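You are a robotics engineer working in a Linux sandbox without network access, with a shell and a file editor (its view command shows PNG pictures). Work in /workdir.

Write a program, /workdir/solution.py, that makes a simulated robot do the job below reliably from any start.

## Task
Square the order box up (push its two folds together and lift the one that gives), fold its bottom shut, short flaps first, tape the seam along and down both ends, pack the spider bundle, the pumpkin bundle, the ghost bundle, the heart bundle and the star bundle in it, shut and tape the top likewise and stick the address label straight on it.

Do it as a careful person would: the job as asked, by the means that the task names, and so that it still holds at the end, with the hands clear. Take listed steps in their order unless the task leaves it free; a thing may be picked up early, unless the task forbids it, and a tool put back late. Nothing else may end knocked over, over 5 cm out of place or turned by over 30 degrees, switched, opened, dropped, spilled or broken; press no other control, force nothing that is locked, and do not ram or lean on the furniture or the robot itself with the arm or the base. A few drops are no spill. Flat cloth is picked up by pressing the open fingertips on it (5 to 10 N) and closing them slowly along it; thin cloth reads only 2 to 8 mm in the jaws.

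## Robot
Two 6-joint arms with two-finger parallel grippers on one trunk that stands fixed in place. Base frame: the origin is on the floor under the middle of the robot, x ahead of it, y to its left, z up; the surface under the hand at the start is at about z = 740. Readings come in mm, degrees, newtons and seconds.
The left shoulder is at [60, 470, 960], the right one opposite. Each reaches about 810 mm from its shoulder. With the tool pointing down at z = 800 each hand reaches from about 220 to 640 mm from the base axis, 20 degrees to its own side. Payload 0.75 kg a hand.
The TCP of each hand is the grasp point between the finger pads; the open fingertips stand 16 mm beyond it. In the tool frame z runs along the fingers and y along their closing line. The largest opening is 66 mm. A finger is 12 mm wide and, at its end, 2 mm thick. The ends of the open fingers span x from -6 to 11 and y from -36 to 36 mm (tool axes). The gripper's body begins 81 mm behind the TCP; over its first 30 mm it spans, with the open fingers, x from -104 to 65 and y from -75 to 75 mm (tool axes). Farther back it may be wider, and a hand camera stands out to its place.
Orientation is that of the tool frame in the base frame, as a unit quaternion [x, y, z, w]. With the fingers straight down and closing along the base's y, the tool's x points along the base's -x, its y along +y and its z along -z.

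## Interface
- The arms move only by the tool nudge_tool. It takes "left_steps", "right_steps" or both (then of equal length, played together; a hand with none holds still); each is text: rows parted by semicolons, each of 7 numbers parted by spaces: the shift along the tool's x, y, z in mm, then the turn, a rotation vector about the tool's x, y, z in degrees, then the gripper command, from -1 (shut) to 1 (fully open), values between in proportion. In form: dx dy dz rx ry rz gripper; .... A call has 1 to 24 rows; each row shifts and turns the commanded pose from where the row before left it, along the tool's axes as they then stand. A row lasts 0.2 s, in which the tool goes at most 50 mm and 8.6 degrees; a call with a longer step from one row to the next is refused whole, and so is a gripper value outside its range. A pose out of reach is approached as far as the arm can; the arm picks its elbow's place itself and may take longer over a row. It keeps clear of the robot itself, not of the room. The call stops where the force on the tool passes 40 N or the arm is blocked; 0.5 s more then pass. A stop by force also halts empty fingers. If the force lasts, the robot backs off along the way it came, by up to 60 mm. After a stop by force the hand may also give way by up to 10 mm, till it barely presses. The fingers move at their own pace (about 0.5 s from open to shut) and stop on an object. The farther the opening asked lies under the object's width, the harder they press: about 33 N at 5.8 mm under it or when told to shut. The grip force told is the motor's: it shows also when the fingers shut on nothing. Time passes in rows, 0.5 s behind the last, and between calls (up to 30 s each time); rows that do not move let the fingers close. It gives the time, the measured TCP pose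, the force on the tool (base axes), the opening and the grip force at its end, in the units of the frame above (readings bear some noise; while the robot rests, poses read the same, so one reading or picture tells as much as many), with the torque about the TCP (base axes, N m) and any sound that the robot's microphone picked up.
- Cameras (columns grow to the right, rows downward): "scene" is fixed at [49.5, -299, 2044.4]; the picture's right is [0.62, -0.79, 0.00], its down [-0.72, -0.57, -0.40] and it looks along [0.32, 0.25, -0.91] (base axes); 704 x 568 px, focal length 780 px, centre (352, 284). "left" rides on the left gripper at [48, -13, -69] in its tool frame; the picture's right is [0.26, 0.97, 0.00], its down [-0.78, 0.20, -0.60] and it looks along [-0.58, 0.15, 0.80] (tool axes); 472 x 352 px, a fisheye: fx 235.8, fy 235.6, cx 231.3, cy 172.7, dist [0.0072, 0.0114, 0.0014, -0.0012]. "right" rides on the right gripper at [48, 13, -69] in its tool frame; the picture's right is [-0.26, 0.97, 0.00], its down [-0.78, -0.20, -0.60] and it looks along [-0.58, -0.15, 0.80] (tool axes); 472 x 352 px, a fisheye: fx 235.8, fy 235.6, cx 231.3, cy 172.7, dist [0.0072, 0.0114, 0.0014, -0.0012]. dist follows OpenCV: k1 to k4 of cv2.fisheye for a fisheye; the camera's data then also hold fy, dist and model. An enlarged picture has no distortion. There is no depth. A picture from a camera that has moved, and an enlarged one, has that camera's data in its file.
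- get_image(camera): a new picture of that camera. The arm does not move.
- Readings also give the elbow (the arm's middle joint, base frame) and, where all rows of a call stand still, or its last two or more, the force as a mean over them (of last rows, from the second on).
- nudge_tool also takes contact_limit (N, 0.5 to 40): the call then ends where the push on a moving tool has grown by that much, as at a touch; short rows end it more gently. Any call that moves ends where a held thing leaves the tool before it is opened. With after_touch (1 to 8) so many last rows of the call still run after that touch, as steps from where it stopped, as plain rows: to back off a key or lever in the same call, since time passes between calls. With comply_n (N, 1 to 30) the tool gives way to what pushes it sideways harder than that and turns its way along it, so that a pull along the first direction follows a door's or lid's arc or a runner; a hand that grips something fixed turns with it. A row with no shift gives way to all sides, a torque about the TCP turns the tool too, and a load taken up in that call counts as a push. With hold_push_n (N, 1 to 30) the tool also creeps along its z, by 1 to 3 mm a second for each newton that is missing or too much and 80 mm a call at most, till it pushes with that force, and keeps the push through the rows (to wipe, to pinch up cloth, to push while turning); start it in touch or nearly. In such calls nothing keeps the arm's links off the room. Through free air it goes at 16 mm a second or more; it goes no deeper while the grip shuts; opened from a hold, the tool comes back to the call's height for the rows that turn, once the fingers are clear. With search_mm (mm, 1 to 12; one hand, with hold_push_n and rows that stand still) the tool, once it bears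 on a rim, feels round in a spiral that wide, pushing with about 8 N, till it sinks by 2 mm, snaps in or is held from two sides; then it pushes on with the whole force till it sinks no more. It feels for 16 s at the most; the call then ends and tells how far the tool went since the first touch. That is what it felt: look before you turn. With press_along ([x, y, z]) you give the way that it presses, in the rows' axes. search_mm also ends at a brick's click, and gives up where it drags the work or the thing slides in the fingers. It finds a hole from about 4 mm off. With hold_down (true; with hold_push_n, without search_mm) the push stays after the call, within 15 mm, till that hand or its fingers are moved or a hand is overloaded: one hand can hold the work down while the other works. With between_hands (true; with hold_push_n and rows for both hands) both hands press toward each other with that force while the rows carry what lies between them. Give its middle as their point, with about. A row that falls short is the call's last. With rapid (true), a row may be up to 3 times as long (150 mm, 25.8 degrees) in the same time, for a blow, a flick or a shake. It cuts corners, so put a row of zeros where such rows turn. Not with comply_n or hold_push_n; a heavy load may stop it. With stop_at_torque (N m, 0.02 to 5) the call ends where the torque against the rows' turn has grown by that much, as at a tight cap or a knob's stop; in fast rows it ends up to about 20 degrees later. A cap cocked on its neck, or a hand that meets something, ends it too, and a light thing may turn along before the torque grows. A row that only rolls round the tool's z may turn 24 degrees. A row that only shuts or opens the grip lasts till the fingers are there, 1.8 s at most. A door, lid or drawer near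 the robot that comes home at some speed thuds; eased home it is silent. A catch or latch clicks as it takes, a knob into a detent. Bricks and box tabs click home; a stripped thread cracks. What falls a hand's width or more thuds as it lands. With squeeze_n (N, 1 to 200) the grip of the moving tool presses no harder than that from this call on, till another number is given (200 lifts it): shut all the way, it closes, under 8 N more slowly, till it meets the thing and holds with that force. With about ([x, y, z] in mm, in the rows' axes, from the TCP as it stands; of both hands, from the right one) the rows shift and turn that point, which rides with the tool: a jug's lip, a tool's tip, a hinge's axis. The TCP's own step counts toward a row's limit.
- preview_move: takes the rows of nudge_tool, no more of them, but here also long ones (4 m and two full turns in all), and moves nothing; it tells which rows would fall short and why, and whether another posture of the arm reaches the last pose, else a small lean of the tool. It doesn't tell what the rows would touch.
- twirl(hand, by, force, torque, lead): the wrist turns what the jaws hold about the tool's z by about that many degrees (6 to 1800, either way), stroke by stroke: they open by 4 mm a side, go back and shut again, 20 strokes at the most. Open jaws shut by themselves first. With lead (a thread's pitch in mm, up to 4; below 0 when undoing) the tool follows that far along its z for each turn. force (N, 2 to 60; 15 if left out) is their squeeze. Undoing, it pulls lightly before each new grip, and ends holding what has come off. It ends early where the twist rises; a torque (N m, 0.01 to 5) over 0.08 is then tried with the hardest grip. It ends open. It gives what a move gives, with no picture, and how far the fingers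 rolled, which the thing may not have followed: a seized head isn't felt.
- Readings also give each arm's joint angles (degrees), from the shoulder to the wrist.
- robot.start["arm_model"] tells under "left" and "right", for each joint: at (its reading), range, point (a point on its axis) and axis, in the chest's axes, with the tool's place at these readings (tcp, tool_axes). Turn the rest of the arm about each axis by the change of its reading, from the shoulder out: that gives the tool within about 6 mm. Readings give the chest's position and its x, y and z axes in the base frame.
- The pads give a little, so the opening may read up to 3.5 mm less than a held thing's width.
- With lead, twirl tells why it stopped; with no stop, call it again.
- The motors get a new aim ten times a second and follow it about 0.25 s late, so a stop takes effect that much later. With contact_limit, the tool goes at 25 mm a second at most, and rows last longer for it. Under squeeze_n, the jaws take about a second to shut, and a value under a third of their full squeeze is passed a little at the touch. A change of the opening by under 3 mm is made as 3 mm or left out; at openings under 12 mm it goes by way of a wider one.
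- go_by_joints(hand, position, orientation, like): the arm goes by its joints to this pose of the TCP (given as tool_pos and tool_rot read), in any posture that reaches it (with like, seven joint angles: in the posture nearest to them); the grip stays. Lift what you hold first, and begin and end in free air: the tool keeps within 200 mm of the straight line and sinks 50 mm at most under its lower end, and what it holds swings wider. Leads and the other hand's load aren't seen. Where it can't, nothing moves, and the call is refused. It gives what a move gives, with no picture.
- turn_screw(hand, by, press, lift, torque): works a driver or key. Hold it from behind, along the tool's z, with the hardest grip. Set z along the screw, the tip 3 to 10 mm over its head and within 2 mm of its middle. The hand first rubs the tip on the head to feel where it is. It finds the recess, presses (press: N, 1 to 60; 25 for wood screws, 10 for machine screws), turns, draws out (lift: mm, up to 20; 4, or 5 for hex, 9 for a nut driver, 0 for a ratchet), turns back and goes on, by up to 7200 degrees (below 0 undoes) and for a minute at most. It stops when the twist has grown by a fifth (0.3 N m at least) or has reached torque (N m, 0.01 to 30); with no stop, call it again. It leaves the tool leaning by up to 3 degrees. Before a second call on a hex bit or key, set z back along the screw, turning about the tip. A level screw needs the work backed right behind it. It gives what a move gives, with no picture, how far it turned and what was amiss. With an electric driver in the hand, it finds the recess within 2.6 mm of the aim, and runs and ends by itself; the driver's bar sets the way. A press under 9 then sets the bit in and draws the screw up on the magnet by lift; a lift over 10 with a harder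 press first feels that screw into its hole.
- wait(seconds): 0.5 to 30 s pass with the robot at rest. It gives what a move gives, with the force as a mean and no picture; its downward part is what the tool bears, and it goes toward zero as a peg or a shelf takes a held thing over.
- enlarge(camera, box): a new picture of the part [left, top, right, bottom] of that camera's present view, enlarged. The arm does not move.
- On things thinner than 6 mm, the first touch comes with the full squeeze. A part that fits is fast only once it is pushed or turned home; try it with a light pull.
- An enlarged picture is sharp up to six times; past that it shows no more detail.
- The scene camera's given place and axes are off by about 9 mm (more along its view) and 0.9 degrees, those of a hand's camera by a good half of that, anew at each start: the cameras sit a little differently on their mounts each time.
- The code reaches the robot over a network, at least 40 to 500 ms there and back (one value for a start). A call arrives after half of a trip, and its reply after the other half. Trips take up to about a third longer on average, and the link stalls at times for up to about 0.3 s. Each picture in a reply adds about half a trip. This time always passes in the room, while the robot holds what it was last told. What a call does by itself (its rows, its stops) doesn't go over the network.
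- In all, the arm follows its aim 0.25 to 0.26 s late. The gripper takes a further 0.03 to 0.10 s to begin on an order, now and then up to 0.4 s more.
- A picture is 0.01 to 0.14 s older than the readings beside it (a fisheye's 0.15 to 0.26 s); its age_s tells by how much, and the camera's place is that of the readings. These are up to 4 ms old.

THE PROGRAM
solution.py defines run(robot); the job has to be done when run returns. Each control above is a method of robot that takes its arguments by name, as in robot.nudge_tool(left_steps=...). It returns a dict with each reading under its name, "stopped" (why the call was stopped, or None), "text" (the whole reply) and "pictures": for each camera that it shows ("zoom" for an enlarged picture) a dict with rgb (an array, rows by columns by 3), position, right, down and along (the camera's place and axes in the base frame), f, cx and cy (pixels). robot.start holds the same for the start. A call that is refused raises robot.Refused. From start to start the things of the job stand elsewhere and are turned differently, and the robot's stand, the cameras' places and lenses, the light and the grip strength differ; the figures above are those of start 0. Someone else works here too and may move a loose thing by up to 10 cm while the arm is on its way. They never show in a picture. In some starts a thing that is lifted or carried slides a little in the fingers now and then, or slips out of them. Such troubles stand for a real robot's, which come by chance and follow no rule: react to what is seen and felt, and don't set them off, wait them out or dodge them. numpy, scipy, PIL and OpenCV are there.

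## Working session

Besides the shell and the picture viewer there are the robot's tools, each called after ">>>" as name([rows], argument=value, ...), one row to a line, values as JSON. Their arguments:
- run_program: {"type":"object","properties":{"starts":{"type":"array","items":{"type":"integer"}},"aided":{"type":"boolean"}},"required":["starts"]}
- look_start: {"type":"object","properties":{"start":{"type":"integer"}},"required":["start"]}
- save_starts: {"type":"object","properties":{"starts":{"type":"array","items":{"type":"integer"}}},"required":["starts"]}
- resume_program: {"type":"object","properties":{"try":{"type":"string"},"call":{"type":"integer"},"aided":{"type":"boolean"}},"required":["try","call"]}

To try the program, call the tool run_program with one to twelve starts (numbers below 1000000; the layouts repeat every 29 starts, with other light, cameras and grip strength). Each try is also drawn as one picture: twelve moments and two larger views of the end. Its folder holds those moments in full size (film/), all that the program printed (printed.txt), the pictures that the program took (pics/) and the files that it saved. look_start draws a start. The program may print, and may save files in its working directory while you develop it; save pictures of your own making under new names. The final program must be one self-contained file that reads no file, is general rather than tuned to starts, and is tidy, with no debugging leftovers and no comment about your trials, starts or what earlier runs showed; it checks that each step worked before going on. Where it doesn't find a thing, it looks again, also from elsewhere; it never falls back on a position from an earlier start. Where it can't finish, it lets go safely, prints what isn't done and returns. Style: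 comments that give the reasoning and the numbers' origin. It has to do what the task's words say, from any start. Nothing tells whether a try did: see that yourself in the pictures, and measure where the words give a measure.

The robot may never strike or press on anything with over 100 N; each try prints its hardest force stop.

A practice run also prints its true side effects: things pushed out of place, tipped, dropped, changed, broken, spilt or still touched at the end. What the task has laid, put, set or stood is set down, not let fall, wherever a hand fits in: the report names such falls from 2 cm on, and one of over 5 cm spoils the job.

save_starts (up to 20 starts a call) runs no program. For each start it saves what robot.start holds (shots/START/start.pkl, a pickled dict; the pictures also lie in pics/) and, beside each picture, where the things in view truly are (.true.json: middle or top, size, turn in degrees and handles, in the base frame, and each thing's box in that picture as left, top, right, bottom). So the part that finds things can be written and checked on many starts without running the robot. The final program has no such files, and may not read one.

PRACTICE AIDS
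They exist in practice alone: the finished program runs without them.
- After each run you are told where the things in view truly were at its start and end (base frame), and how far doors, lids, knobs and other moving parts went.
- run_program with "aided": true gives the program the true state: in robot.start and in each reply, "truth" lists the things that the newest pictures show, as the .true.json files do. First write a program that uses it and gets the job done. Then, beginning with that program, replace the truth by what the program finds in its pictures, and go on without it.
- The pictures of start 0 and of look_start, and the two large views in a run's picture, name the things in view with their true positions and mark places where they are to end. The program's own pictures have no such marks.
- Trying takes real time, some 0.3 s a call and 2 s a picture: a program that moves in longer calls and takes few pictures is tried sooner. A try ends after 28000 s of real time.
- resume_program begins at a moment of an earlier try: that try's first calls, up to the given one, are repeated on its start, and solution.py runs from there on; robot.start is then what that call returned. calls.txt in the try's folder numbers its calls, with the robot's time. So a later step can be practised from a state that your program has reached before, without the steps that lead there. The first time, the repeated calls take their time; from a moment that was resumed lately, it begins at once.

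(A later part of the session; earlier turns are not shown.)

```bash
cd /workdir && cat src/3_motion.py
```

```text
# ---------------------------------------------------------------- moving

# The joints are soft. From comparing commands with readings: each stays behind its command by a dead band
# (degrees), sags under the arm's weight (degrees), and gives way to a load by its stiffness (N m / rad).
DEAD_BAND = np.array([0.13, 0.92, 0.5, 0.2, 0.2, 0.35])
SAG = np.array([0.0, 0.85, 0.3, 0.0, 0.1, 0.0])
STIFFNESS = np.array([150.0, 265.0, 170.0, 70.0, 40.0, 12.0])
# Corners of a finger (tool axes, from the tip of its pad), to tell where it shows in its own camera.
FINGER_HULL = np.array([[x, y, z] for z, xs, back in ((1, (-7, 7), 4), (-46, (-9, 24), 22), (-64, (-10, 31), 42), (-101, (-12, 42), 50))
                        for x in xs for y in (-1, back)], float)


class Row(NamedTuple):
    """One step of an arm: the pose meant, its joint readings, the lead over friction, and the pose commanded."""
    aim: Pose
    joints: np.ndarray
    lead: np.ndarray
    command: Pose


class Arm:
    def __init__(self, hand, rig, reply):
        self.hand, self.rig = hand, rig
        self.load = None            # balls round what it holds
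        self.contact = ZERO         # where it pushes, in the tool's axes from the fingertips
        self.read(reply)
        self.restart(self.width)

    def read(self, reply):
        R = Rotation.from_quat(reply[self.hand + '_tool_rot']).as_matrix()
        q = np.delete(np.array(reply[self.hand + '_joint angles'], float), 2)
        # The pose is told more finely than the joints.
        fine = inverse(self.hand, Pose(reply[self.hand + '_tool_pos'] + TIP * R[:, 2], R))
        self.q = fine if fine is not None and np.abs(fine - q).max() < 0.3 else q
        self.width = reply[self.hand + '_width']
        self.force = np.array(reply[self.hand + '_wrist_force'], float)

    def restart(self, gap, sag=SAG):
        """Take the command, which is never told, to be what holds the arm where it is."""
        self.sag = SAG.copy()
        self.row = Row(self.pose.but(gap=gap), self.q, np.zeros(6), forward(self.hand, self.q - sag))

    @property
    def pose(self):
        return self.rig.tool(self.hand, self.q)

    @property
    def aim(self):
        """The last pose asked for, by the newest estimate of the rig."""
        return self.rig.tool(self.hand, self.row.joints).but(gap=self.row.aim.gap, push=self.row.aim.push)

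    def balls(self, q=None, gap=None):
        return balls(self.hand, (self.q if q is None else q) + self.rig.x[Rig.PART[self.hand][:6]],
                     self.row.aim.gap if gap is None else gap, self.load)

    def reaches(self, *poses, degrees=5):
        joints = [self.rig.joints(self.hand, pose) for pose in poses]
        return all(spare(q) > degrees for q in joints) and (np.abs(np.diff(joints, axis=0)) < 120).all()

    def row_to(self, aim, last, q=None):
        """Command beyond the aim by the dead band, against the sag, and by what the push will bend the arm."""
        q = self.rig.joints(self.hand, aim) if q is None else q
        if spare(q) < 1.5 or np.abs(q - last.joints).max() > 90:
            raise OutOfReach(f'the {self.hand} hand cannot get to {aim.p.round()}')
        lead = np.clip(last.lead + 8 * (q - last.joints), -DEAD_BAND, DEAD_BAND)
        _, _, p, R = links(self.hand, q + 0.01 * np.eye(7, 6))
        point = p + R @ self.contact
        torque = (point[:6] - point[6]) @ aim.push / 1000 / math.radians(0.01)
        return Row(aim, q, lead, forward(self.hand, q + lead - self.sag + np.degrees(torque / STIFFNESS)))

    def learn(self):
        """After a move through free air, what is left between aim and reading is sag."""
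        self.sag = self.sag + 0.8 * (self.q - self.row.joints)
        if np.abs(self.sag - SAG).max() > 3.5:
            self.restart(self.row.aim.gap)


class Stopped(Trouble):
    """The robot ended a call early, by force or because something left the fingers."""


class Motion:
    """Both arms, moved in true coordinates."""

    def __init__(self, robot, rig):
        self.robot, self.rig = robot, rig
        self.arm = {hand: Arm(hand, rig, robot.start) for hand in HANDS}
        self.sounds = []
        self.random = np.random.default_rng(0)

    def call(self, name, **arguments):
        reply = getattr(self.robot, name)(**arguments)
        if 'left_tool_pos' in reply:
            for arm in self.arm.values():
                arm.read(reply)
        self.sounds += re.findall(r'heard: (.*)', reply['text'])
        return reply

    def go(self, mm=25, deg=6, rest=0, touching=False, **paths):
        """Move one hand or both in straight lines through a pose or a list of poses, by so many mm and degrees a row."""
        paths = {hand: [path] if isinstance(path, Pose) else path for hand, path in paths.items()}
        rows = {hand: [self.arm[hand].row._replace(aim=self.arm[hand].aim)] for hand in paths}
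        for goals in zip(*paths.values()):
            starts = [rows[hand][-1].aim for hand in paths]
            # A push grows by 5 N a row at the most.
            n = max(max(a.steps_to(b, mm, deg), math.ceil(norm(b.push - a.push) / 5)) for a, b in zip(starts, goals))
            for hand, a, b in zip(paths, starts, goals):
                for k in range(1, n + 1):
                    rows[hand].append(self.arm[hand].row_to(a.toward(b, k / n), rows[hand][-1]))
        self.play({hand: path[1:] + path[-1:] * rest for hand, path in rows.items()}, touching)

    def play(self, paths, touching):
        """Send rows, split where a step would pass the robot's limits of 50 mm and 8.6 degrees."""
        steps, last = [], {hand: self.arm[hand].row for hand in paths}
        for rows in zip(*paths.values()):
            n = max(last[hand].command.steps_to(row.command, 45, 8.4) for hand, row in zip(paths, rows))
            steps += [{hand: row._replace(command=last[hand].command.toward(row.command, k / n))
                       for hand, row in zip(paths, rows)} for k in range(1, n + 1)]
            last = steps[-1]
        for first in range(0, len(steps), 24):
            text = {hand: [] for hand in paths}
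            for step in steps[first:first + 24]:
                for hand, row in step.items():
                    a, b = self.arm[hand].row.command, row.command
                    shift = a.R.T @ (b.p - a.p - TIP * (b.R[:, 2] - a.R[:, 2]))
                    grip = np.clip(2 * row.aim.gap / OPEN - 1, -1, 1)
                    text[hand].append(' '.join(f'{v:.3f}' for v in (*shift, *turn_of(a.R.T @ b.R), grip)))
                    self.arm[hand].row = row
            reply = self.call('nudge_tool', **{hand + '_steps': '; '.join(rows) for hand, rows in text.items()})
            if reply['stopped']:
                for hand in paths:
                    self.arm[hand].restart(self.arm[hand].row.aim.gap, sag=0)
                raise Stopped(reply['stopped'])
        if not touching:
            for hand in paths:
                self.arm[hand].learn()

    def settle(self, *hands, mm=1.2):
        """Take up what the last move through free air has left over."""
        for _ in range(3):
            arms = [self.arm[hand] for hand in hands if norm(self.arm[hand].pose.p - self.arm[hand].aim.p) > mm]
            if not arms:
                return
            for arm in arms:
                arm.row = arm.row._replace(lead=np.clip(arm.row.lead + 8 * (arm.row.joints - arm.q), -DEAD_BAND, DEAD_BAND))
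            self.go(**{arm.hand: arm.aim for arm in arms})

    def grip(self, **gaps):
        """Open or shut, and give the fingers their half second and the 0.4 s by which they may start late."""
        self.go(rest=3, touching=True, **{hand: self.arm[hand].aim.but(gap=gap) for hand, gap in gaps.items()})

    def clearance(self, hand, q, things, gap=None):
        """For each posture, the least gap from the arm to the things and to the other arm."""
        middles, radii = self.arm[hand].balls(q, gap)
        others, other_radii = self.arm['right' if hand == 'left' else 'left'].balls()
        between = (norm(middles[..., None, :] - others) - other_radii).min(-1) - 15
        return (np.minimum(things.distance(middles[..., :-3, :]), between[..., :-3]) - radii[:-3]).min(-1)

    def route(self, hand, goal, things, gap):
        """Joint postures from here to the goal that keep clear of the things: straight, else by one or two random stops."""
        start = self.arm[hand].row.joints
        ends = self.clearance(hand, np.array([start, goal]), things, gap)

        def line(a, b):
            return np.linspace(a, b, int(np.abs((b - a) / [2, 2, 2.5, 4, 4, 5]).max()) + 2)[1:]

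        def clear(path):
            # 25 mm are kept, but near the ends no more than these have.
            away = [np.abs((path - end) * [1, 1, 1, 0.4, 0.5, 0.2]).max(1) for end in (start, goal)]
            need = np.minimum(25, np.minimum(ends[0] - 3 + away[0], ends[1] - 3 + away[1]))
            return (self.clearance(hand, path, things, gap) > need).all()

        def by(*stops):
            points = [start, *stops, goal]
            return np.vstack([line(a, b) for a, b in zip(points, points[1:])])

        def stop(near, scale):
            raised = near + scale * (self.random.normal(size=6) * [15, 10, 12, 20, 15, 20] + [0, -12, -8, 0, 0, 0])
            return np.clip(raised, RANGE[:, 0] + 5, RANGE[:, 1] - 5)

        if clear(by()):
            return by()
        for scale in (0.4, 0.7, 1.0, 1.5, 2.0):
            tries = [by(stop(start + (goal - start) * self.random.random(), scale)) for _ in range(25)]
            tries += [by(stop(start, scale), stop(goal, scale)) for _ in range(25)]
            for path in sorted(tries, key=len):
                if clear(path):
                    return path
        raise OutOfReach(f'the {hand} hand finds no free way')

    def travel(self, hand, pose, things, pace=2):
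        """Go to a pose by the joints, round the things. The path has a posture every 2 degrees; pace of them make a row."""
        arm, goal = self.arm[hand], self.rig.joints(hand, pose)
        if spare(goal) < 2:
            raise OutOfReach(f'the {hand} hand cannot get to {pose.p.round()}')
        gap = arm.row.aim.gap if pose.gap is None else pose.gap
        rows = [arm.row]
        for q in self.route(hand, goal, things, max(gap, arm.row.aim.gap))[::-pace][::-1]:
            rows.append(arm.row_to(self.rig.tool(hand, q).but(gap=gap), rows[-1], q))
        self.play({hand: rows[1:] + rows[-1:]}, False)

    def view(self, camera, around=None):
        """A picture, with the robot's parts masked out. Around a point, the scene camera's is enlarged to 520 mm."""
        picture = self.robot.start['pictures']['scene']
        if camera == 'scene' and around is not None:
            whole = View(camera, picture)
            middle = whole.pixels(around, self.rig.eye(whole))
            half = 260 * whole.focal[0] / norm(around - whole.told.p) * np.array([1, 0.81])
            middle = np.clip(middle, half, whole.free.shape[::-1] - half)
            reply = self.call('enlarge', camera=camera, box=[round(v) for v in (*(middle - half), *(middle + half))])
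        else:
            reply = self.call('get_image', camera=camera)
        view = View(camera, next(iter(reply['pictures'].values())))
        if camera != 'scene':
            arm = self.arm[camera]
            view.joints, read = arm.q, forward(camera, arm.q)
            for side in (-1, 1):
                corners = (FINGER_HULL + [0, arm.width / 2, 0]) * [1, side, 1]
                edges = corners[:, None, None] + (corners[None, :, None] - corners[:, None, None]) * np.linspace(0, 1, 6)[:, None]
                view.hide(read.p + edges.reshape(-1, 3) @ read.R.T, 13)
            view.free[view.rays(np.stack(np.indices(view.free.shape)[::-1], axis=-1)) @ view.told.R[:, 2] < cos(58)] = 0
        view.eye = self.rig.eye(view)
        for hand, arm in self.arm.items():
            middles, radii = arm.balls()
            if hand != camera:
                view.hide_balls(middles, radii + 14)
        return view
```

```bash
cd /workdir && for f in dev/base.py dev/bot1.py dev/gun.py dev/tb.py; do echo "#### $f"; cat $f; done
```

```text
#### dev/base.py
import math
import numpy as np
import cv2
from scipy.spatial.transform import Rotation as Rot, Slerp

np.set_printoptions(precision=1, suppress=True, linewidth=200)
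X, Y, Z = np.eye(3)
HANDS = ('left', 'right')

def unit(v):
    v = np.asarray(v, float)
    return v / np.linalg.norm(v)

def rot(axis, deg):
    return Rot.from_rotvec(unit(axis) * math.radians(deg)).as_matrix()

def frame(z, y=None, x=None):
    z = unit(z)
    if y is not None:
        y = unit(np.asarray(y, float) - z * np.dot(y, z)); x = np.cross(y, z)
    else:
        x = unit(np.asarray(x, float) - z * np.dot(x, z)); y = np.cross(z, x)
    return np.column_stack([x, y, z])

def rotvec(R):
    return np.degrees(Rot.from_matrix(R).as_rotvec())

def heading(deg):
    return np.array([math.cos(math.radians(deg)), math.sin(math.radians(deg)), 0.0])

SHOULDER = {'left': np.array([60.0, 470.0, 960.0]), 'right': np.array([60.0, -470.0, 960.0])}
UPPER, FORE, TOOL = 305.9, 300.0, 199.7
LIM = np.array([[-175, 175], [-104, 70], [2, 178], [-175, 175], [-105, 126], [-175, 175]], float)

def fk(hand, q):
    s = -1 if hand == 'left' else 1
    A = rot(Z, s * q[0])
    B = A @ rot(Y, q[1])
    elbow = SHOULDER[hand] + B @ np.array([60.0, 0, 300.0])
    C = B @ rot(Y, q[2] - 90)
    wrist = elbow + C @ np.array([FORE, 0, 0])
    D = C @ rot(X, s * q[3]) @ rot(Y, q[4]) @ rot(X, s * q[5])
    R = D @ np.array([[0, 0, 1.0], [0, 1, 0], [-1, 0, 0]])
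    return wrist + TOOL * R[:, 2], R, elbow, wrist

def ik(hand, p, R):
    """Both wrist postures (or none) that reach the pose."""
    s = -1 if hand == 'left' else 1
    w = np.asarray(p, float) - TOOL * R[:, 2] - SHOULDER[hand]
    q0 = math.degrees(math.atan2(w[1], w[0]))
    r, d = math.hypot(w[0], w[1]), np.linalg.norm(w)
    if d > UPPER + FORE - 0.1 or d < 60:
        return []
    a = math.degrees(math.atan2(r, w[2]))
    b = math.degrees(math.acos((UPPER ** 2 + d * d - FORE ** 2) / (2 * UPPER * d)))
    c = math.degrees(math.acos((UPPER ** 2 + FORE ** 2 - d * d) / (2 * UPPER * FORE)))
    q1 = a - b - 11.31
    q2 = 180 - c + 11.31
    C = rot(Z, q0) @ rot(Y, q1 + q2 - 90)
    M = C.T @ R @ np.array([[0, 0, 1.0], [0, 1, 0], [-1, 0, 0]]).T
    q4 = math.degrees(math.acos(np.clip(M[0, 0], -1, 1)))
    q3 = math.degrees(math.atan2(M[1, 0], -M[2, 0]))
    q5 = math.degrees(math.atan2(M[0, 1], M[0, 2]))
    wrap = lambda t: (t + 180) % 360 - 180
    return [np.array([s * q0, q1, q2, s * q3, q4, s * q5]),
            np.array([s * q0, q1, q2, wrap(s * q3 + 180), -q4, wrap(s * q5 + 180)])]
#### dev/bot1.py
import re
BAND = np.array([0.13, 0.92, 0.5, 0.2, 0.2, 0.35])
SAG = np.array([0.0, 0.85, 0.3, 0.0, 0.1, 0.0])
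DOWN = frame(-Z, y=Y)
STIFF = np.array([150.0, 265.0, 170.0, 70.0, 40.0, 12.0])   # N m / rad
NOF = np.zeros(3)

def jac(h, q):
    p, R, _, _ = fk(h, q)
    J = np.zeros((6, 6))
    for i in range(6):
        p2, R2, _, _ = fk(h, q + 0.01 * np.eye(6)[i])
        J[:3, i] = (p2 - p) / math.radians(0.01) / 1000
        J[3:, i] = rotvec(R2 @ R.T) / 0.01
    return J

POINT = {h: np.array([0, 0, 14.0]) for h in HANDS}
def give(h, q, F, R):
    if not np.any(F): return np.zeros(6)
    return np.degrees(jac(h, q).T @ np.r_[F, np.cross(R @ POINT[h] / 1000, F)] / STIFF)


def margin(q):
    return float(np.min(np.minimum(q - LIM[:, 0], LIM[:, 1] - q)))

def between(a, b, t):
    v = Rot.from_matrix(a[1].T @ b[1]).as_rotvec()
    return a[0] + (np.asarray(b[0], float) - a[0]) * t, a[1] @ Rot.from_rotvec(v * t).as_matrix()

def tip(p, R, g=None, F=NOF):
    return (np.asarray(p, float) - 16 * R[:, 2], R, g, np.asarray(F, float))

LOG = []

class Unreachable(Exception):
    pass

class Arm:
    def __init__(self, name, reply):
        self.name = name
        self.read(reply)
        self.grip = float(np.clip(self.width / 33 - 1, -1, 1))
        self.aim = (self.p, self.R)
        self.aim_q = self.q.copy()
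        self.lead = np.zeros(6)
        self.sag = SAG.copy()
        self.push = NOF
        self.cmd = fk(name, self.q - self.sag)[:2]

    def read(self, r):
        n = self.name
        self.p = np.array(r[n + '_tool_pos'], float)
        self.R = Rot.from_quat(r[n + '_tool_rot']).as_matrix()
        self.force = np.array(r[n + '_wrist_force'], float)
        self.torque = np.array(r[n + '_wrist_torque'], float)
        self.width = r[n + '_width']
        self.q = np.delete(np.array(r[n + '_joint angles'], float), 2)
        sols = ik(n, self.p, self.R)
        if sols and abs(self.q[4]) > 8:
            self.q = min(sols, key=lambda s: np.abs(s - self.q).sum())

    def solve(self, p, R, near):
        sols = ik(self.name, p, R)
        if not sols:
            raise Unreachable(f'{self.name} hand cannot reach {np.round(p)}')
        q = min(sols, key=lambda s: np.abs(s - near).sum())
        if margin(q) < 1.5:
            raise Unreachable(f'{self.name} joint limit at {np.round(p)} {q.round()}')
        return q

class Bot:
    def __init__(self, robot):
        self.robot = robot
        r = robot.start if 'left_tool_pos' in robot.start else robot.wait(seconds=0.5)
        self.arm = {h: Arm(h, r) for h in HANDS}
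        self.L, self.R = self.arm['left'], self.arm['right']
        self.r = r
        self.n = 0 if r is robot.start else 1

    def take(self, r):
        self.r = r
        self.n += 1
        for a in self.arm.values():
            a.read(r)
        LOG.append({h: dict(vars(a)) for h, a in self.arm.items()} | {'stopped': r['stopped'], 'n': self.n})
        for line in r['text'].split('\n'):
            if not re.match(r'(time|left_|right_|chest|left joints|right joints|stopped|stops so)', line): print('   !!', line[:230])
        return r

    def move(self, left=None, right=None, **kw):
        return self.through(left=left and [left], right=right and [right], **kw)

    def through(self, left=None, right=None, step=30, turn=6.5, hold=0, free=True, **kw):
        goals = {h: g for h, g in (('left', left), ('right', right)) if g is not None}
        paths = {h: [] for h in goals}
        at = {h: (*self.arm[h].aim, self.arm[h].grip, self.arm[h].push) for h in goals}
        for i in range(len(next(iter(goals.values())))):
            n = 1
            for h, gs in goals.items():
                n = max(n, math.ceil(np.linalg.norm((gs[i][3] if len(gs[i]) > 3 else NOF) - at[h][3]) / 5))
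                n = max(n, math.ceil(np.linalg.norm(gs[i][0] - at[h][0]) / step), math.ceil(np.linalg.norm(rotvec(at[h][1].T @ gs[i][1])) / turn))
            for h, gs in goals.items():
                g = gs[i][2] if len(gs[i]) > 2 and gs[i][2] is not None else at[h][2]
                F = gs[i][3] if len(gs[i]) > 3 else NOF
                paths[h] += [(*between(at[h], gs[i], k / n), g, at[h][3] + (F - at[h][3]) * k / n) for k in range(1, n + 1)]
                at[h] = paths[h][-1]
        for h in goals:
            paths[h] += [at[h]] * hold
        r = self.play(paths, **kw)
        if free and not r['stopped']:
            for h in goals:
                a = self.arm[h]
                if abs(a.q[4]) > 8:
                    a.sag = a.sag + 0.8 * np.clip(a.q - a.aim_q, -3, 3)
        return r

    def play(self, paths, **kw):
        plan = {}
        for h, path in paths.items():
            a = self.arm[h]
            q, lead, plan[h] = a.aim_q, a.lead, []
            for p, R, g, F in path:
                q1 = a.solve(p, R, q)
                lead = np.clip(lead + 8 * (q1 - q), -BAND, BAND)
                q = q1
                plan[h].append(dict(aim=(p, R), q=q, lead=lead, cmd=fk(h, q + lead - a.sag + give(h, q, F, R))[:2], grip=g, push=F))
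        rows = {h: [] for h in plan}
        at = {h: self.arm[h].cmd for h in plan}
        for k in range(len(next(iter(plan.values())))):
            n = max(max(math.ceil(np.linalg.norm(plan[h][k]['cmd'][0] - at[h][0]) / 49), math.ceil(np.linalg.norm(rotvec(at[h][1].T @ plan[h][k]['cmd'][1])) / 8.4), 1) for h in plan)
            for h in plan:
                rows[h] += [dict(plan[h][k], cmd=between(at[h], plan[h][k]['cmd'], j / n)) for j in range(1, n + 1)]
                at[h] = plan[h][k]['cmd']
        total = len(next(iter(rows.values())))
        for i in range(0, total, 24):
            args, begin = {}, {h: self.arm[h].cmd for h in rows}
            for h in rows:
                a, text = self.arm[h], []
                for row in rows[h][i:i + 24]:
                    (p0, R0), (p, R) = a.cmd, row['cmd']
                    text.append(' '.join('%.3f' % v for v in (*(R0.T @ (p - p0)), *rotvec(R0.T @ R), row['grip'])))
                    a.cmd, a.aim, a.aim_q, a.lead, a.grip = row['cmd'], row['aim'], row['q'], row['lead'], row['grip']
                    a.push = row['push']
                args[h + '_steps'] = '; '.join(text)
            r = self.take(self.robot.nudge_tool(**args, **kw))
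            if r['stopped']:
                k = int(re.search(r'row (\d+)', r['stopped']).group(1)) - 1
                for h in rows:
                    a = self.arm[h]
                    a.cmd, a.push = (a.p, a.R), NOF
                    if "row's line" in r['stopped']:
                        s, e = begin[h] if k == 0 else rows[h][i + k - 1]['cmd'], rows[h][i + k]['cmd']
                        d = e[0] - s[0]
                        t = np.dot(a.p - s[0], d) / max(np.dot(d, d), 1e-6)
                        a.cmd = (s[0] + t * d, between(s, e, np.clip(t, 0, 1))[1])
                    else:
                        print('   STOP', r['stopped'])
                    a.aim, a.aim_q, a.lead = (a.p, a.R), a.q.copy(), np.clip(a.sag, -BAND, BAND)
                break
        return r

    def swing(self, **goals):
        paths = {}
        for h, g in goals.items():
            a = self.arm[h]
            sols = [q for q in ik(h, g[0], g[1]) if margin(q) > 3]
            if not sols: raise Unreachable(f'{h} {g[0]}')
            q1 = sols[0]
            if q1[4] * a.aim_q[4] < 0: print('   FLIP', h, a.aim_q, q1)
            paths[h] = [(*fk(h, a.aim_q + (q1 - a.aim_q) * t)[:2], *g[2:]) for t in np.linspace(0, 1, 13)[1:]]
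        return self.through(turn=8, step=40, **paths)

    def settle(self, *hands, tol=1.5, n=3):
        for _ in range(n):
            todo = [h for h in hands if np.linalg.norm(self.arm[h].p - self.arm[h].aim[0]) > tol]
            if not todo: break
            goals = {}
            for h in todo:
                a = self.arm[h]
                goals[h] = a.aim
                lead = np.clip(a.lead + 8 * (a.aim_q - a.q), -BAND, BAND)
                a.lead = lead
            self.move(**goals)

    # ---- development aids
    def show(self, tag, *hands):
        for h in hands or HANDS:
            a = self.arm[h]
            print(self.n, tag, h[0], 'p', a.p, 'err', a.p - a.aim[0], rotvec(a.R @ a.aim[1].T), 'F', a.force, 'w', a.width, 'q', a.q.round().astype(int), (self.r['stopped'] or '')[:16])

    def pic(self, cam='scene', box=None):
        self.n += 1
        r = self.robot.enlarge(camera=cam, box=box) if box else self.robot.get_image(camera=cam)
        self.truth = {t['name']: t for t in r.get('truth', [])}
        return next(iter(r['pictures'].values()))

    def parts(self, tag=''):
        s = []
        for n, t in self.truth.items():
            if n.startswith('order box ') and 'now' in t: s.append('%s=%.1f' % (''.join(w[0] for w in n.split()[2:3 if 'wall' in n else 4]), t['now']))
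            elif n in ('order box', 'red tape gun') or 'tape' in n: s.append('%s %s yaw %s tilt %s' % (n, t['centre'], t['yaw'], t['tilt']))
        print('   ', self.n, tag, '; '.join(sorted(s)))

    def save(self, tag, **extra):
        import pickle
        pickle.dump(({h: vars(a) for h, a in self.arm.items()}, self.n, extra), open(f'state_{tag}.pkl', 'wb'))
        print('STATE', tag, 'call', self.n)

    def resume(self, run, n):
        import pickle
        log = pickle.load(open(f'/workdir/runs/{run}/log.pkl', 'rb'))
        log = [e for e in log if e.get('n', 0) <= n]
        LOG[:] = log
        for h in HANDS: vars(self.arm[h]).update(log[-1][h])
        self.n = n + self.n

    def load(self, path):
        import pickle
        arms, self.n, extra = pickle.load(open(path, 'rb')) if isinstance(path, str) else pickle.loads(path)
        for h in HANDS: vars(self.arm[h]).update(arms[h])
        return extra

def box_truth(robot):
    t={x['name']:x for x in robot.start['truth']}['order box inside']
    u=heading(t['yaw']); v=np.cross(Z,u); c=np.array(t['top'])+40*v; c[2]=740
    return c,u,v

def run(robot):
    import pickle
    try:
        main(robot)
    finally:
        pickle.dump(LOG, open('log.pkl', 'wb'))

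def box_now(b):
    t=b.truth['order box inside']
    u=heading(t['yaw']); v=np.cross(Z,u); c=np.array(t['top'])+40*v; c[2]=740
    if 'order box' in b.truth: c[:2]=b.truth['order box']['centre'][:2]
    return c,u,v
#### dev/gun.py
def gun(b,tag=''):
    t=b.truth.get('red tape gun')
    if t:
        c,h=np.array(t['centre']),np.array(t['handles'][0])
        print('   gun',tag,t['centre'],t['handles'],'yaw',t['yaw'],'tilt',t['tilt'],t['foot_top_z'],'in tool: c-h',b.R.R.T@(c-h),'h',b.R.R.T@(h-b.R.p))
    for n,x in b.truth.items():
        if 'tape' in n and n!='red tape gun': print('   ',x)
    return t
def gunpose(roller,t,al,tau=47.5,F=NOF):
    a=math.radians(al); gx=-Z*math.cos(a)-t*math.sin(a); gy=-t*math.cos(a)+Z*math.sin(a); gz=np.cross(gx,gy)
    T=math.radians(tau); tz=math.sin(T)*gx-math.cos(T)*gz
    R=frame(tz,y=-gy)
    return roller-235*gx+33.5*gy-R@np.array([0,-6,-28.]), R, None, F
#### dev/tb.py
def box_pose(b):
    A,B=[],[]
    wall={'front':[0,0,-76.75],'back':[0,0,76.75],'left':[-111.75,0,0],'right':[111.75,0,0]}
    for n,t in b.truth.items():
        s=n.split()
        if n=='order box': A.append(wall['front']); B.append(t['centre'])
        elif n.startswith('order box') and s[-1]=='wall': A.append(wall[s[2]]); B.append(t['centre'])
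        elif n.startswith('order box') and s[-1]=='flap':
            A.append(np.array(wall[s[2]])+[0,45 if s[3]=='top' else -45,0]); B.append(t['pivot'])
    A,B=np.array(A,float),np.array(B,float)
    R=Rot.align_vectors(B-B.mean(0),A-A.mean(0))[0].as_matrix()
    c=B.mean(0)-R@A.mean(0)
    print('    box c',c,'yaw %.1f'%math.degrees(math.atan2(R[1,0],R[0,0])),'w',(R[:,1]*100),'res %.1f'%np.abs(c+A@R.T-B).max(), ' '.join('%s=%.0f'%(''.join(w[0] for w in n.split()[2:3 if 'wall' in n else 4]),t['now']) for n,t in sorted(b.truth.items()) if n.startswith('order box') and 'now' in t))
    return c,R
def look(b):
    b.pic('scene'); return box_pose(b)
def pinch(c,u,phi,F=0,gap=0,beta=42,grip=0.7):
    out={}
    for h,s in (('left',-1),('right',1)):
        down=rot(u,phi)@-Z
        z=-s*u*math.cos(math.radians(beta))+down*math.sin(math.radians(beta))
        R=frame(z,x=down)
        out[h]=tip(c+s*u*(113.5+4+gap),R,grip,F=-s*u*F)
    return out
def both(poses):
    return {h:[p[h] for p in poses] for h in HANDS}
def tilted(t,a,s=Z,r=0):
    return unit(t*math.tan(math.radians(a))+s*math.tan(math.radians(r))-Z)
def top(b):
    c,R=look(b); u=unit(R[:,0]*[1,1,0]); c=c+42.5*Z
    return c,u,np.cross(Z,u)
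def roller(b):
    t=b.truth['red tape gun']; c,h=np.array(t['centre'],float),np.array(t['handles'][0],float)
    d=unit(c-h); gy=unit(-b.R.R[:,1]); gz=unit(np.cross(d,gy)); gx=rot(gz,-10.3)@d
    return c+141.5*gx-50.5*np.cross(gz,gx)
def tapes(b):
    for n,x in b.truth.items():
        if 'tape' in n and n!='red tape gun': print('   ',x)
class Taper:
    def __init__(s,b,off):
        s.b=b; s.off=np.array(off,float); s.c,s.u,s.e=top(b); POINT['right']=np.array([159,27,145.])
    def at(s,uu,z,F=(0,0),al=8,ee=0,step=6,see=True):
        b=s.b; P=s.c+uu*s.u+ee*s.e+(5.3+z)*Z
        b.move(right=gunpose(P+s.off,-s.u,al,F=F[0]*s.u+F[1]*Z),step=step,free=False)
        if see:
            import io,contextlib
            with contextlib.redirect_stdout(io.StringIO()): c,u,e=top(b)
            r=roller(b)-c-5.3*Z
            print(b.n,'aim',uu,ee,z,F,al,'roller %.0f %.0f %.0f'%(r@u,r@e,r[2]),'box',(c-s.c)@np.array([s.u,s.e,Z]).T,'yaw %.1f'%math.degrees(math.atan2(u[1],u[0])),'F',b.R.force@np.array([s.u,s.e,Z]).T,'w',b.R.width)
```

```bash
cd /workdir && sed -n '/^def main/,$p' runs/010_start2/solution.py; echo ------; sed -n '/^def main/,$p' runs/011_start2/solution.py; for f in dev/e2.py dev/t1.py dev/t4.py dev/t5.py dev/t8.py dev/t9.py dev/t10.py dev/t11.py dev/g1.py; do echo "#### $f"; cat $f; done
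```

```text
def main(robot):
    b=Bot(robot)
    c,u,v=box_truth(robot)
    def RLf(t): return rot(v,-t)@frame(-Z,y=-u)
    def RRf(t): return rot(v,t)@frame(-Z,y=-u)
    RL,RR=RLf(30),RRf(26)
    L=c-110*u; Rr=c+260*u
    b.move(left=tip(L-15*u+90*Z,RL,-1),right=tip(Rr+15*u+90*Z,RR,-1)); b.show('above')
    b.move(left=tip(L-15*u+15*Z,RL),right=tip(Rr+15*u+15*Z,RR)); b.show('above')
    b.move(left=tip(L-15*u,RL,F=-8*Z),right=tip(Rr+15*u,RR,F=-8*Z),free=False,step=5); b.show('touch')
    zl=b.L.p[2]-b.L.aim[0][2]; zr=b.R.p[2]-b.R.aim[0][2]
    for hl,hr in ((1.3,6.5),(0.5,5),(2.5,8),(1.3,3.5)):
        L=c-110*u+(zl+hl)*Z; Rr=c+260*u+(zr+hr)*Z
        b.move(left=tip(L-12*u+5*Z,RL),right=tip(Rr+12*u+5*Z,RR),step=5)
        b.move(left=tip(L-7*u,RL),right=tip(Rr+7*u,RR),step=4); b.settle('left','right',tol=0.7)
        b.move(left=tip(L,RL,F=4*u),right=tip(Rr,RR,F=-4*u),step=3,free=False); b.show('contact')
        b.move(left=tip(L,RL,F=28*u),right=tip(Rr,RR,F=-28*u),step=3,free=False); b.show('load')
        b.pic('left',[150,40,380,200]); b.pic('right',[100,40,330,200]); 
        b.move(left=tip(L,RL,F=28*u),right=tip(Rr+25*Z,RR,F=-28*u),step=4,free=False); b.show('lift')
        b.pic('scene'); b.parts('%s %s'%(hl,hr))
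        if b.truth.get('order box left wall',{'now':2})['now']>4: break
        b.move(left=tip(L,RL,F=4*u),right=tip(Rr,RR,F=-4*u),step=4,free=False)
        b.move(left=tip(L-12*u+5*Z,RL),right=tip(Rr+12*u+5*Z,RR),step=5)
        b.pic('scene'); c,u,v=box_now(b)
------
def main(robot):
    b=Bot(robot); b.resume('010_start2',14)
    b.pic('scene'); c,u,v=box_now(b)
    RL=b.L.aim[1]; RR=b.R.aim[1]
    L=b.L.p+16*b.L.R[:,2]; 
    def arc(th): 
        t=math.radians(th); return c+(110+150*math.cos(t))*u+(3.5+150*math.sin(t))*Z
    for th in (20,30,45,60,70):
        t=math.radians(th)
        d=unit(arc(th)-L)
        b.move(left=tip(L,RL,F=5*u),right=tip(arc(th),RR,F=-5*d),step=6,free=False); b.show('arc %d'%th)
        b.pic('scene'); b.parts()
    b.move(right=(b.R.aim[0]+70*u+20*Z,RR),step=8)
    b.pic('scene'); b.parts()
    b.take(robot.wait(seconds=10))
    b.pic('scene'); b.parts()
#### dev/e2.py
def main(robot):
    b=Bot(robot); b.resume('011_start2',25)
    b.pic('scene'); c,u,v=box_now(b)
    RL=b.L.aim[1]; RR=b.R.aim[1]
    def arc(th,r=150): 
        t=math.radians(th); return c+(110+r*math.cos(t))*u+(3.5+r*math.sin(t))*Z
    print(b.R.p+16*b.R.R[:,2]-arc(75))
    b.move(right=tip(arc(78),RR,F=-10*Z-3*u),step=6,free=False); b.show('press','right')
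    b.move(left=(b.L.aim[0]-30*u+30*Z,RL)); b.move(left=([380,230,950],RL))
    b.pic('scene'); b.parts()
    for ths in ((85,90),(100,110,120),(130,140)):
        b.through(right=[tip(arc(th),RR,F=-8*Z-2*u) for th in ths],step=6,free=False); b.show('arc %d'%ths[-1],'right')
        b.pic('scene'); b.parts()
    for ths in ((130,120,110),(100,90)):
        b.through(right=[tip(arc(th),RR,F=-5*Z) for th in ths],step=6,free=False); b.show('arc %d'%ths[-1],'right')
        b.pic('scene'); b.parts()
    b.move(right=(b.R.aim[0]+10*u+30*Z,RR),step=8)
    b.pic('scene'); b.parts()
    b.take(robot.wait(seconds=10))
    b.pic('scene'); b.parts()
#### dev/t1.py
def main(robot):
    b=Bot(robot); b.resume('012_start2',44)
    c,R=look(b); u=unit(R[:,0]*[1,1,0]); v=np.cross(Z,u)
    def hold(c,u,a,depth=30,tilt=12,g=None):
        Q=rot(u,a); v=np.cross(Z,u)
        return tip(c+Q@(-(120-depth)*v+76.75*Z),Q@frame(rot(u,-tilt)@v,x=u),g)
    b.move(right=(b.R.p+80*Z,b.R.aim[1]))
    b.swing(right=hold(c+100*Z,u,0,-25,g=0.6))
    b.move(right=hold(c+10*Z,u,0,-20)); b.settle('right'); b.show('pre','right'); b.pic('right')
    b.move(right=hold(c,u,0),step=10); b.move(right=hold(c,u,0,g=-1),hold=4,free=False); b.show('grip','right'); look(b); b.pic('right')
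    u1=heading(-52); c1=np.array([400,-125,860.])
    path=[]
    for k in range(10):
        t=k/9; a=-90*t; uu=unit(u+(u1-u)*t)
        cc=c+(c1-c)*t; cc[2]=740+120*abs(math.sin(math.radians(a)))+78.5*math.cos(math.radians(a))+40
        path.append(hold(cc,uu,a,tilt=12-20*t))
    b.through(right=path[:1],step=8); b.show('lift','right'); look(b)
    b.through(right=path[1:5],step=12,turn=4); b.show('half','right'); look(b)
    b.through(right=path[5:],step=12,turn=4); b.show('turned','right'); look(b)
    b.move(right=hold(c1,u1,-90,tilt=-8),step=5,free=False); b.show('down','right'); look(b)
    b.move(right=hold(c1,u1,-90,tilt=-8,g=0.6),hold=3,free=False);  look(b)
    b.move(right=hold(c1-10*np.cross(Z,u1),u1,-90,-15,tilt=-10),step=10); b.show('off','right'); look(b)
#### dev/t4.py
def main(robot):
    b=Bot(robot); b.resume('022_start2',65)
    c,R=look(b)
    P={h:np.array(b.truth['order box %s bottom flap'%h]['pivot'],float) for h in HANDS}
    A={h:unit(b.truth['order box %s bottom flap'%h]['axis']) for h in HANDS}
    N={h:np.cross(A[h],Z) for h in HANDS}
    def pose(h,p,n,a,g=None,r=50,off=0,lean=0):
        T=math.radians(a); d=n*math.sin(T)+Z*math.cos(T); e=np.cross(Z,n)*(1 if h=='left' else -1)
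        z=-d*math.cos(math.radians(lean))+e*math.sin(math.radians(lean))
        return tip(p+r*d+off*e,frame(z,x=-e),g)
    b.move(right=(b.R.p+30*Z,b.R.aim[1]))
    b.swing(left=pose('left',P['left']+30*N['left'],N['left'],-15,0,r=110),right=pose('right',P['right'],N['right'],0,0,r=120))
    b.move(**{h:pose(h,P[h],N[h],0,0,r=85) for h in HANDS}); b.settle(*HANDS)
    b.move(**{h:pose(h,P[h],N[h],0,0) for h in HANDS},step=12); b.show('pre')
    b.move(**{h:pose(h,P[h],N[h],0,-1) for h in HANDS},hold=3,free=False); look(b)
    u=unit(P['right']-P['left']); N={'left':u,'right':-u}
    b.move(**{h:pose(h,P[h],N[h],0) for h in HANDS},free=False,turn=3); b.show('square'); look(b)
    for al,ar in ((-10,10),(-20,20),(-30,30),(-45,45)):
        b.move(left=pose('left',P['left'],u,al),right=pose('right',P['right'],-u,ar),free=False,turn=4); b.show('fold %d'%ar); print(b.L.torque*10,b.R.torque*10); look(b)
    b.move(left=pose('left',P['left'],u,-45,1),right=pose('right',P['right'],-u,45,1),free=False,hold=3); look(b)
    b.move(left=pose('left',P['left'],u,-20,r=110),right=pose('right',P['right'],-u,20,r=110),free=False,hold=3); look(b)
#### dev/t5.py
def main(robot):
    b=Bot(robot); b.resume('027_start2',109)
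    c,R=look(b)
    P={h:np.array(b.truth['order box %s bottom flap'%h]['pivot'],float) for h in HANDS}
    u=unit(P['right']-P['left']); e=np.cross(Z,u)
    f={'left':(P['left'],u),'right':(P['right'],-u)}
    def pose(a,lift=0,r=50,tilt=17,roll=18,k=1):
        out={}
        for h,(p,n) in f.items():
            A=math.radians(a); d=n*math.sin(A)+Z*math.cos(A); m=-n*math.cos(A)+Z*math.sin(A)
            z=unit(n*math.tan(math.radians(tilt))+e*math.tan(math.radians(roll))-Z)
            F=-m*k*min(16*(0.28*a+12),16*max(a-35,0))/r if lift==0 else NOF
            out[h]=tip(p+r*d+(5+lift)*m+28*e,frame(z,x=-e),-1,F=F)
        return out
    b.move(right=(b.R.p+40*Z,b.R.aim[1]),left=(b.L.p+40*Z,b.L.aim[1]))
    b.swing(**{h:(g[0]+50*Z,)+g[1:3] for h,g in pose(35,25).items()})
    b.move(**pose(35,15)); b.settle(*HANDS); b.show('pre')
    a0=40
    for a1 in (90,120,140):
        b.through(**both([pose(a,r=50-10*np.clip((a-60)/50,0,1)) for a in range(a0,a1+1,10)]),step=6,free=False); b.show('at %d'%a1); look(b); a0=a1
    b.through(**both([pose(a,r=40,lift=1) for a in range(130,50,-10)]),step=8,free=False); b.show('back'); look(b)
    b.move(**{h:(b.arm[h].aim[0]+60*Z,b.arm[h].aim[1]) for h in HANDS}); look(b)
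#### dev/t8.py
def tilted(t,a,s=Z,r=0):
    return unit(t*math.tan(math.radians(a))+s*math.tan(math.radians(r))-Z)
def top(b):
    c,R=look(b); u=unit(R[:,0]*[1,1,0]); c=c+42.5*Z
    return c,u,np.cross(Z,u)
def main(robot):
    b=Bot(robot); b.resume('028_start2',123)
    c,u,e=top(b)
    RH=frame(-Z,x=-e)
    hold=lambda dz,g,dn=3: tip(c+dn*e+dz*Z,RH,g)
    def steep(s,a,tau,F=0,lift=0,uu=-92,over=22,yaw=28):
        A=math.radians(a); T=math.radians(tau); t=rot(Z,yaw)@(-s*e)
        edge=c+uu*u+s*e*(76.75-75*math.sin(A))+(3.5+75*math.cos(A)+lift)*Z
        z=t*math.sin(T)-Z*math.cos(T); R=frame(z,x=np.cross(Z,t)); low=-t*math.cos(T)-Z*math.sin(T)
        return tip(edge+over*z-(2+over*0.44)*low,R,-1,F=-F*Z)
    b.move(left=(b.L.p-60*u+30*Z,b.L.aim[1]),right=(b.R.p+50*Z,b.R.aim[1]))
    b.swing(left=steep(1,0,80,lift=60)); b.swing(right=hold(70,0)); b.settle(*HANDS)
    b.move(right=hold(-3,0),step=10); b.pic('right')
    b.move(right=hold(-3,1),hold=3,free=False); look(b)
    b.move(right=hold(-17,1),step=5,free=False); b.show('hold','right'); look(b); b.pic('right')
    b.move(left=steep(1,0,80,lift=10)); b.show('pre','left'); b.pic('left')
    b.move(left=steep(1,3,80,F=10),free=False,step=5); b.show('load','left'); look(b)
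    b.through(left=[steep(1,a,80,F=10) for a in (10,20,30)],free=False,step=5); b.show('30','left'); look(b)
    b.through(left=[steep(1,a,75,F=6) for a in (35,42)],free=False,step=5); b.show('42','left'); look(b)
    b.move(right=hold(-10,0),hold=2,free=False); b.move(right=hold(100,0,-10),step=15); look(b)
    kw=dict(uu=30,yaw=25)
    b.move(right=tip(c-150*e+130*Z,RH,-1)); b.swing(right=steep(-1,0,80,lift=30,**kw))
    b.move(right=steep(-1,0,80,lift=10,**kw)); b.pic('right')
    b.move(right=steep(-1,3,80,F=10,**kw),free=False,step=5); look(b)
    b.through(right=[steep(-1,a,80,F=10,**kw) for a in (10,20,30)],free=False,step=5); b.show('30','right'); look(b)
    path=((50,70,20),(65,62,16),(80,52,10),(90,45,0))
    b.through(left=[steep(1,a,t,F=5,over=o,yaw=28-(a-42)*0.7) for a,t,o in path],right=[steep(-1,a,t,F=5,over=o,**kw) for a,t,o in path],free=False,step=6); b.show('90'); look(b)
    b.move(left=steep(1,70,60,lift=50,over=0,yaw=15),right=(b.R.aim[0]+70*Z,b.R.aim[1]),step=10,free=False); look(b)
#### dev/t9.py
def main(robot):
    b=Bot(robot); b.resume('032_start2',158)
    c,u,e=top(b)
    RL=frame(tilted(u,42),x=-Z)
    b.move(left=(b.L.aim[0]+60*Z,b.L.aim[1]@rot(Z,25)),right=(b.R.aim[0]+80*Z-40*e,b.R.aim[1]))
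    gx=heading(10); h=np.array([349,-506,769.])+32*gx; R=frame(-Z,x=gx)
    b.swing(right=([330,-420,1080],DOWN,0.6))
    b.swing(left=tip(c-20*u+110*Z,RL,1),right=(h+150*Z,R,0.6)); b.settle('left')
    c,u,e=top(b)
    b.move(left=tip(c-20*u+8*Z,RL),step=8,free=False); b.move(left=tip(c-20*u+8*Z,RL,F=-20*Z),free=False); b.show('hold','left'); c,u,e=top(b)
    b.move(right=(h-8*Z,R),step=15); b.settle('right')
    b.move(right=(h-8*Z,R,-1),hold=4,free=False)
    b.move(right=(h+100*Z,R),step=8,hold=3,free=False); b.move(right=(h+330*Z,R),step=20)
    POINT['right']=np.array([159,27,145.])
    P=lambda uu,z: c+uu*u+(5.3+z)*Z
    b.swing(right=gunpose(P(170,40),-u,8)); b.settle('right'); b.show('ready','right'); look(b); gun(b)
    off=P(170,40)-roller(b); print('off',off)
    b.move(right=gunpose(P(145,-55)+off,-u,8),step=15); b.settle('right'); look(b); print(roller(b)-P(145,-55)); b.pic('left')
    print('STATE',b.n,repr(off))
    def at(uu,z,F):
        b.move(right=gunpose(P(uu,z)+off,-u,8,F=F),step=6,free=False); b.show('%d %d'%(uu,z),'right'); look(b); r=roller(b)-P(0,0); print('    roller',r@u,r@e,r[2]); tapes(b)
    at(125.5,-55,-8*u); at(125.5,-10,-8*u); at(122,8.5,-6*u-6*Z); at(100,12,-10*Z); b.pic('left'); at(50,12,-10*Z); b.pic('left'); b.pic('scene',[300,100,600,400])
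#### dev/t10.py
def main(robot):
    b=Bot(robot); b.resume('036_start2',201)
    T=Taper(b,[ -8.8+2, -17.3+2,  -5.9]); c,u,e=T.c,T.u,T.e
    RL=b.L.aim[1]
    b.move(left=tip(c-20*u+8*Z,RL),free=False); b.move(left=tip(c-20*u+40*Z,RL),free=False); b.move(left=tip(c-260*u+40*Z,RL),free=False)
    T.at(50,12,(0,-5)); print('STATE',b.n)
    for uu in (20,-10,-40,-70,-100): T.at(uu,12,(0,-5))
    b.pic('left'); print('STATE',b.n)
    T.at(-115,13,(0,-2),al=25); T.at(-128,8,al=28); T.at(-128,-10,al=28); T.at(-126,-30,al=28); T.at(-124,-55,al=28); b.pic('left')
    T.at(-150,-55,al=28); T.at(-180,-45,al=28); b.pic('left'); T.at(-180,0,al=20);T.at(-180,40,al=20); b.pic('left')
    p,R=b.R.aim
    b.move(right=(p+30*Z+[160,-450,0],R),step=25); look(b); b.pic('scene',[300,200,560,450]); b.pic('left')
#### dev/t11.py
def main(robot):
    b=Bot(robot); b.resume('036_start2',217)
    p,R=b.R.aim
    b.move(right=(p+30*Z,R),step=10); look(b); b.pic('left')
    b.move(right=(p+70*Z,R),step=10); look(b); b.pic('left')
    b.move(right=(p+70*Z+[60,-350,0],R),step=25); look(b); b.pic('scene',[300,200,560,450])
#### dev/g1.py
def main(robot):
    b=Bot(robot)
    b.move(left=([380,300,1030],DOWN),right=([330,-470,1000],DOWN,1))
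    b.pic('right'); t=gun(b)
    gx=heading(t['yaw']); gy=np.cross(Z,gx)
    h=np.array(t['handles'][0],float)+38*gx
    R=frame(-Z,x=gx)
    b.swing(right=(h+100*Z,R,0.6)); b.settle('right'); b.show('above','right'); b.pic('right')
    b.move(right=(h-8*Z-6*gx,R),step=15); b.settle('right'); b.show('down','right'); b.pic('right')
    b.move(right=(h-8*Z-6*gx,R,-1),hold=4,free=False); b.show('shut','right'); print(b.r['right_grasp_force']); b.pic('right'); gun(b)
    b.move(right=(h+100*Z,R),step=8,hold=3,free=False); b.show('lift','right'); b.pic('right'); gun(b)
    b.move(right=(h+220*Z,R),step=20,hold=3); b.show('lift','right'); b.pic('right'); gun(b)
    t=heading(155)
    b.swing(right=gunpose(np.array([480,-190,880]),t,20)); b.settle('right'); b.show('ready','right'); b.pic('right'); gun(b)
    b.pic('scene'); gun(b)
    b.move(left=([420,60,860],frame([0.3,-1,-0.6],x=-Z))); b.pic('left'); gun(b)
```

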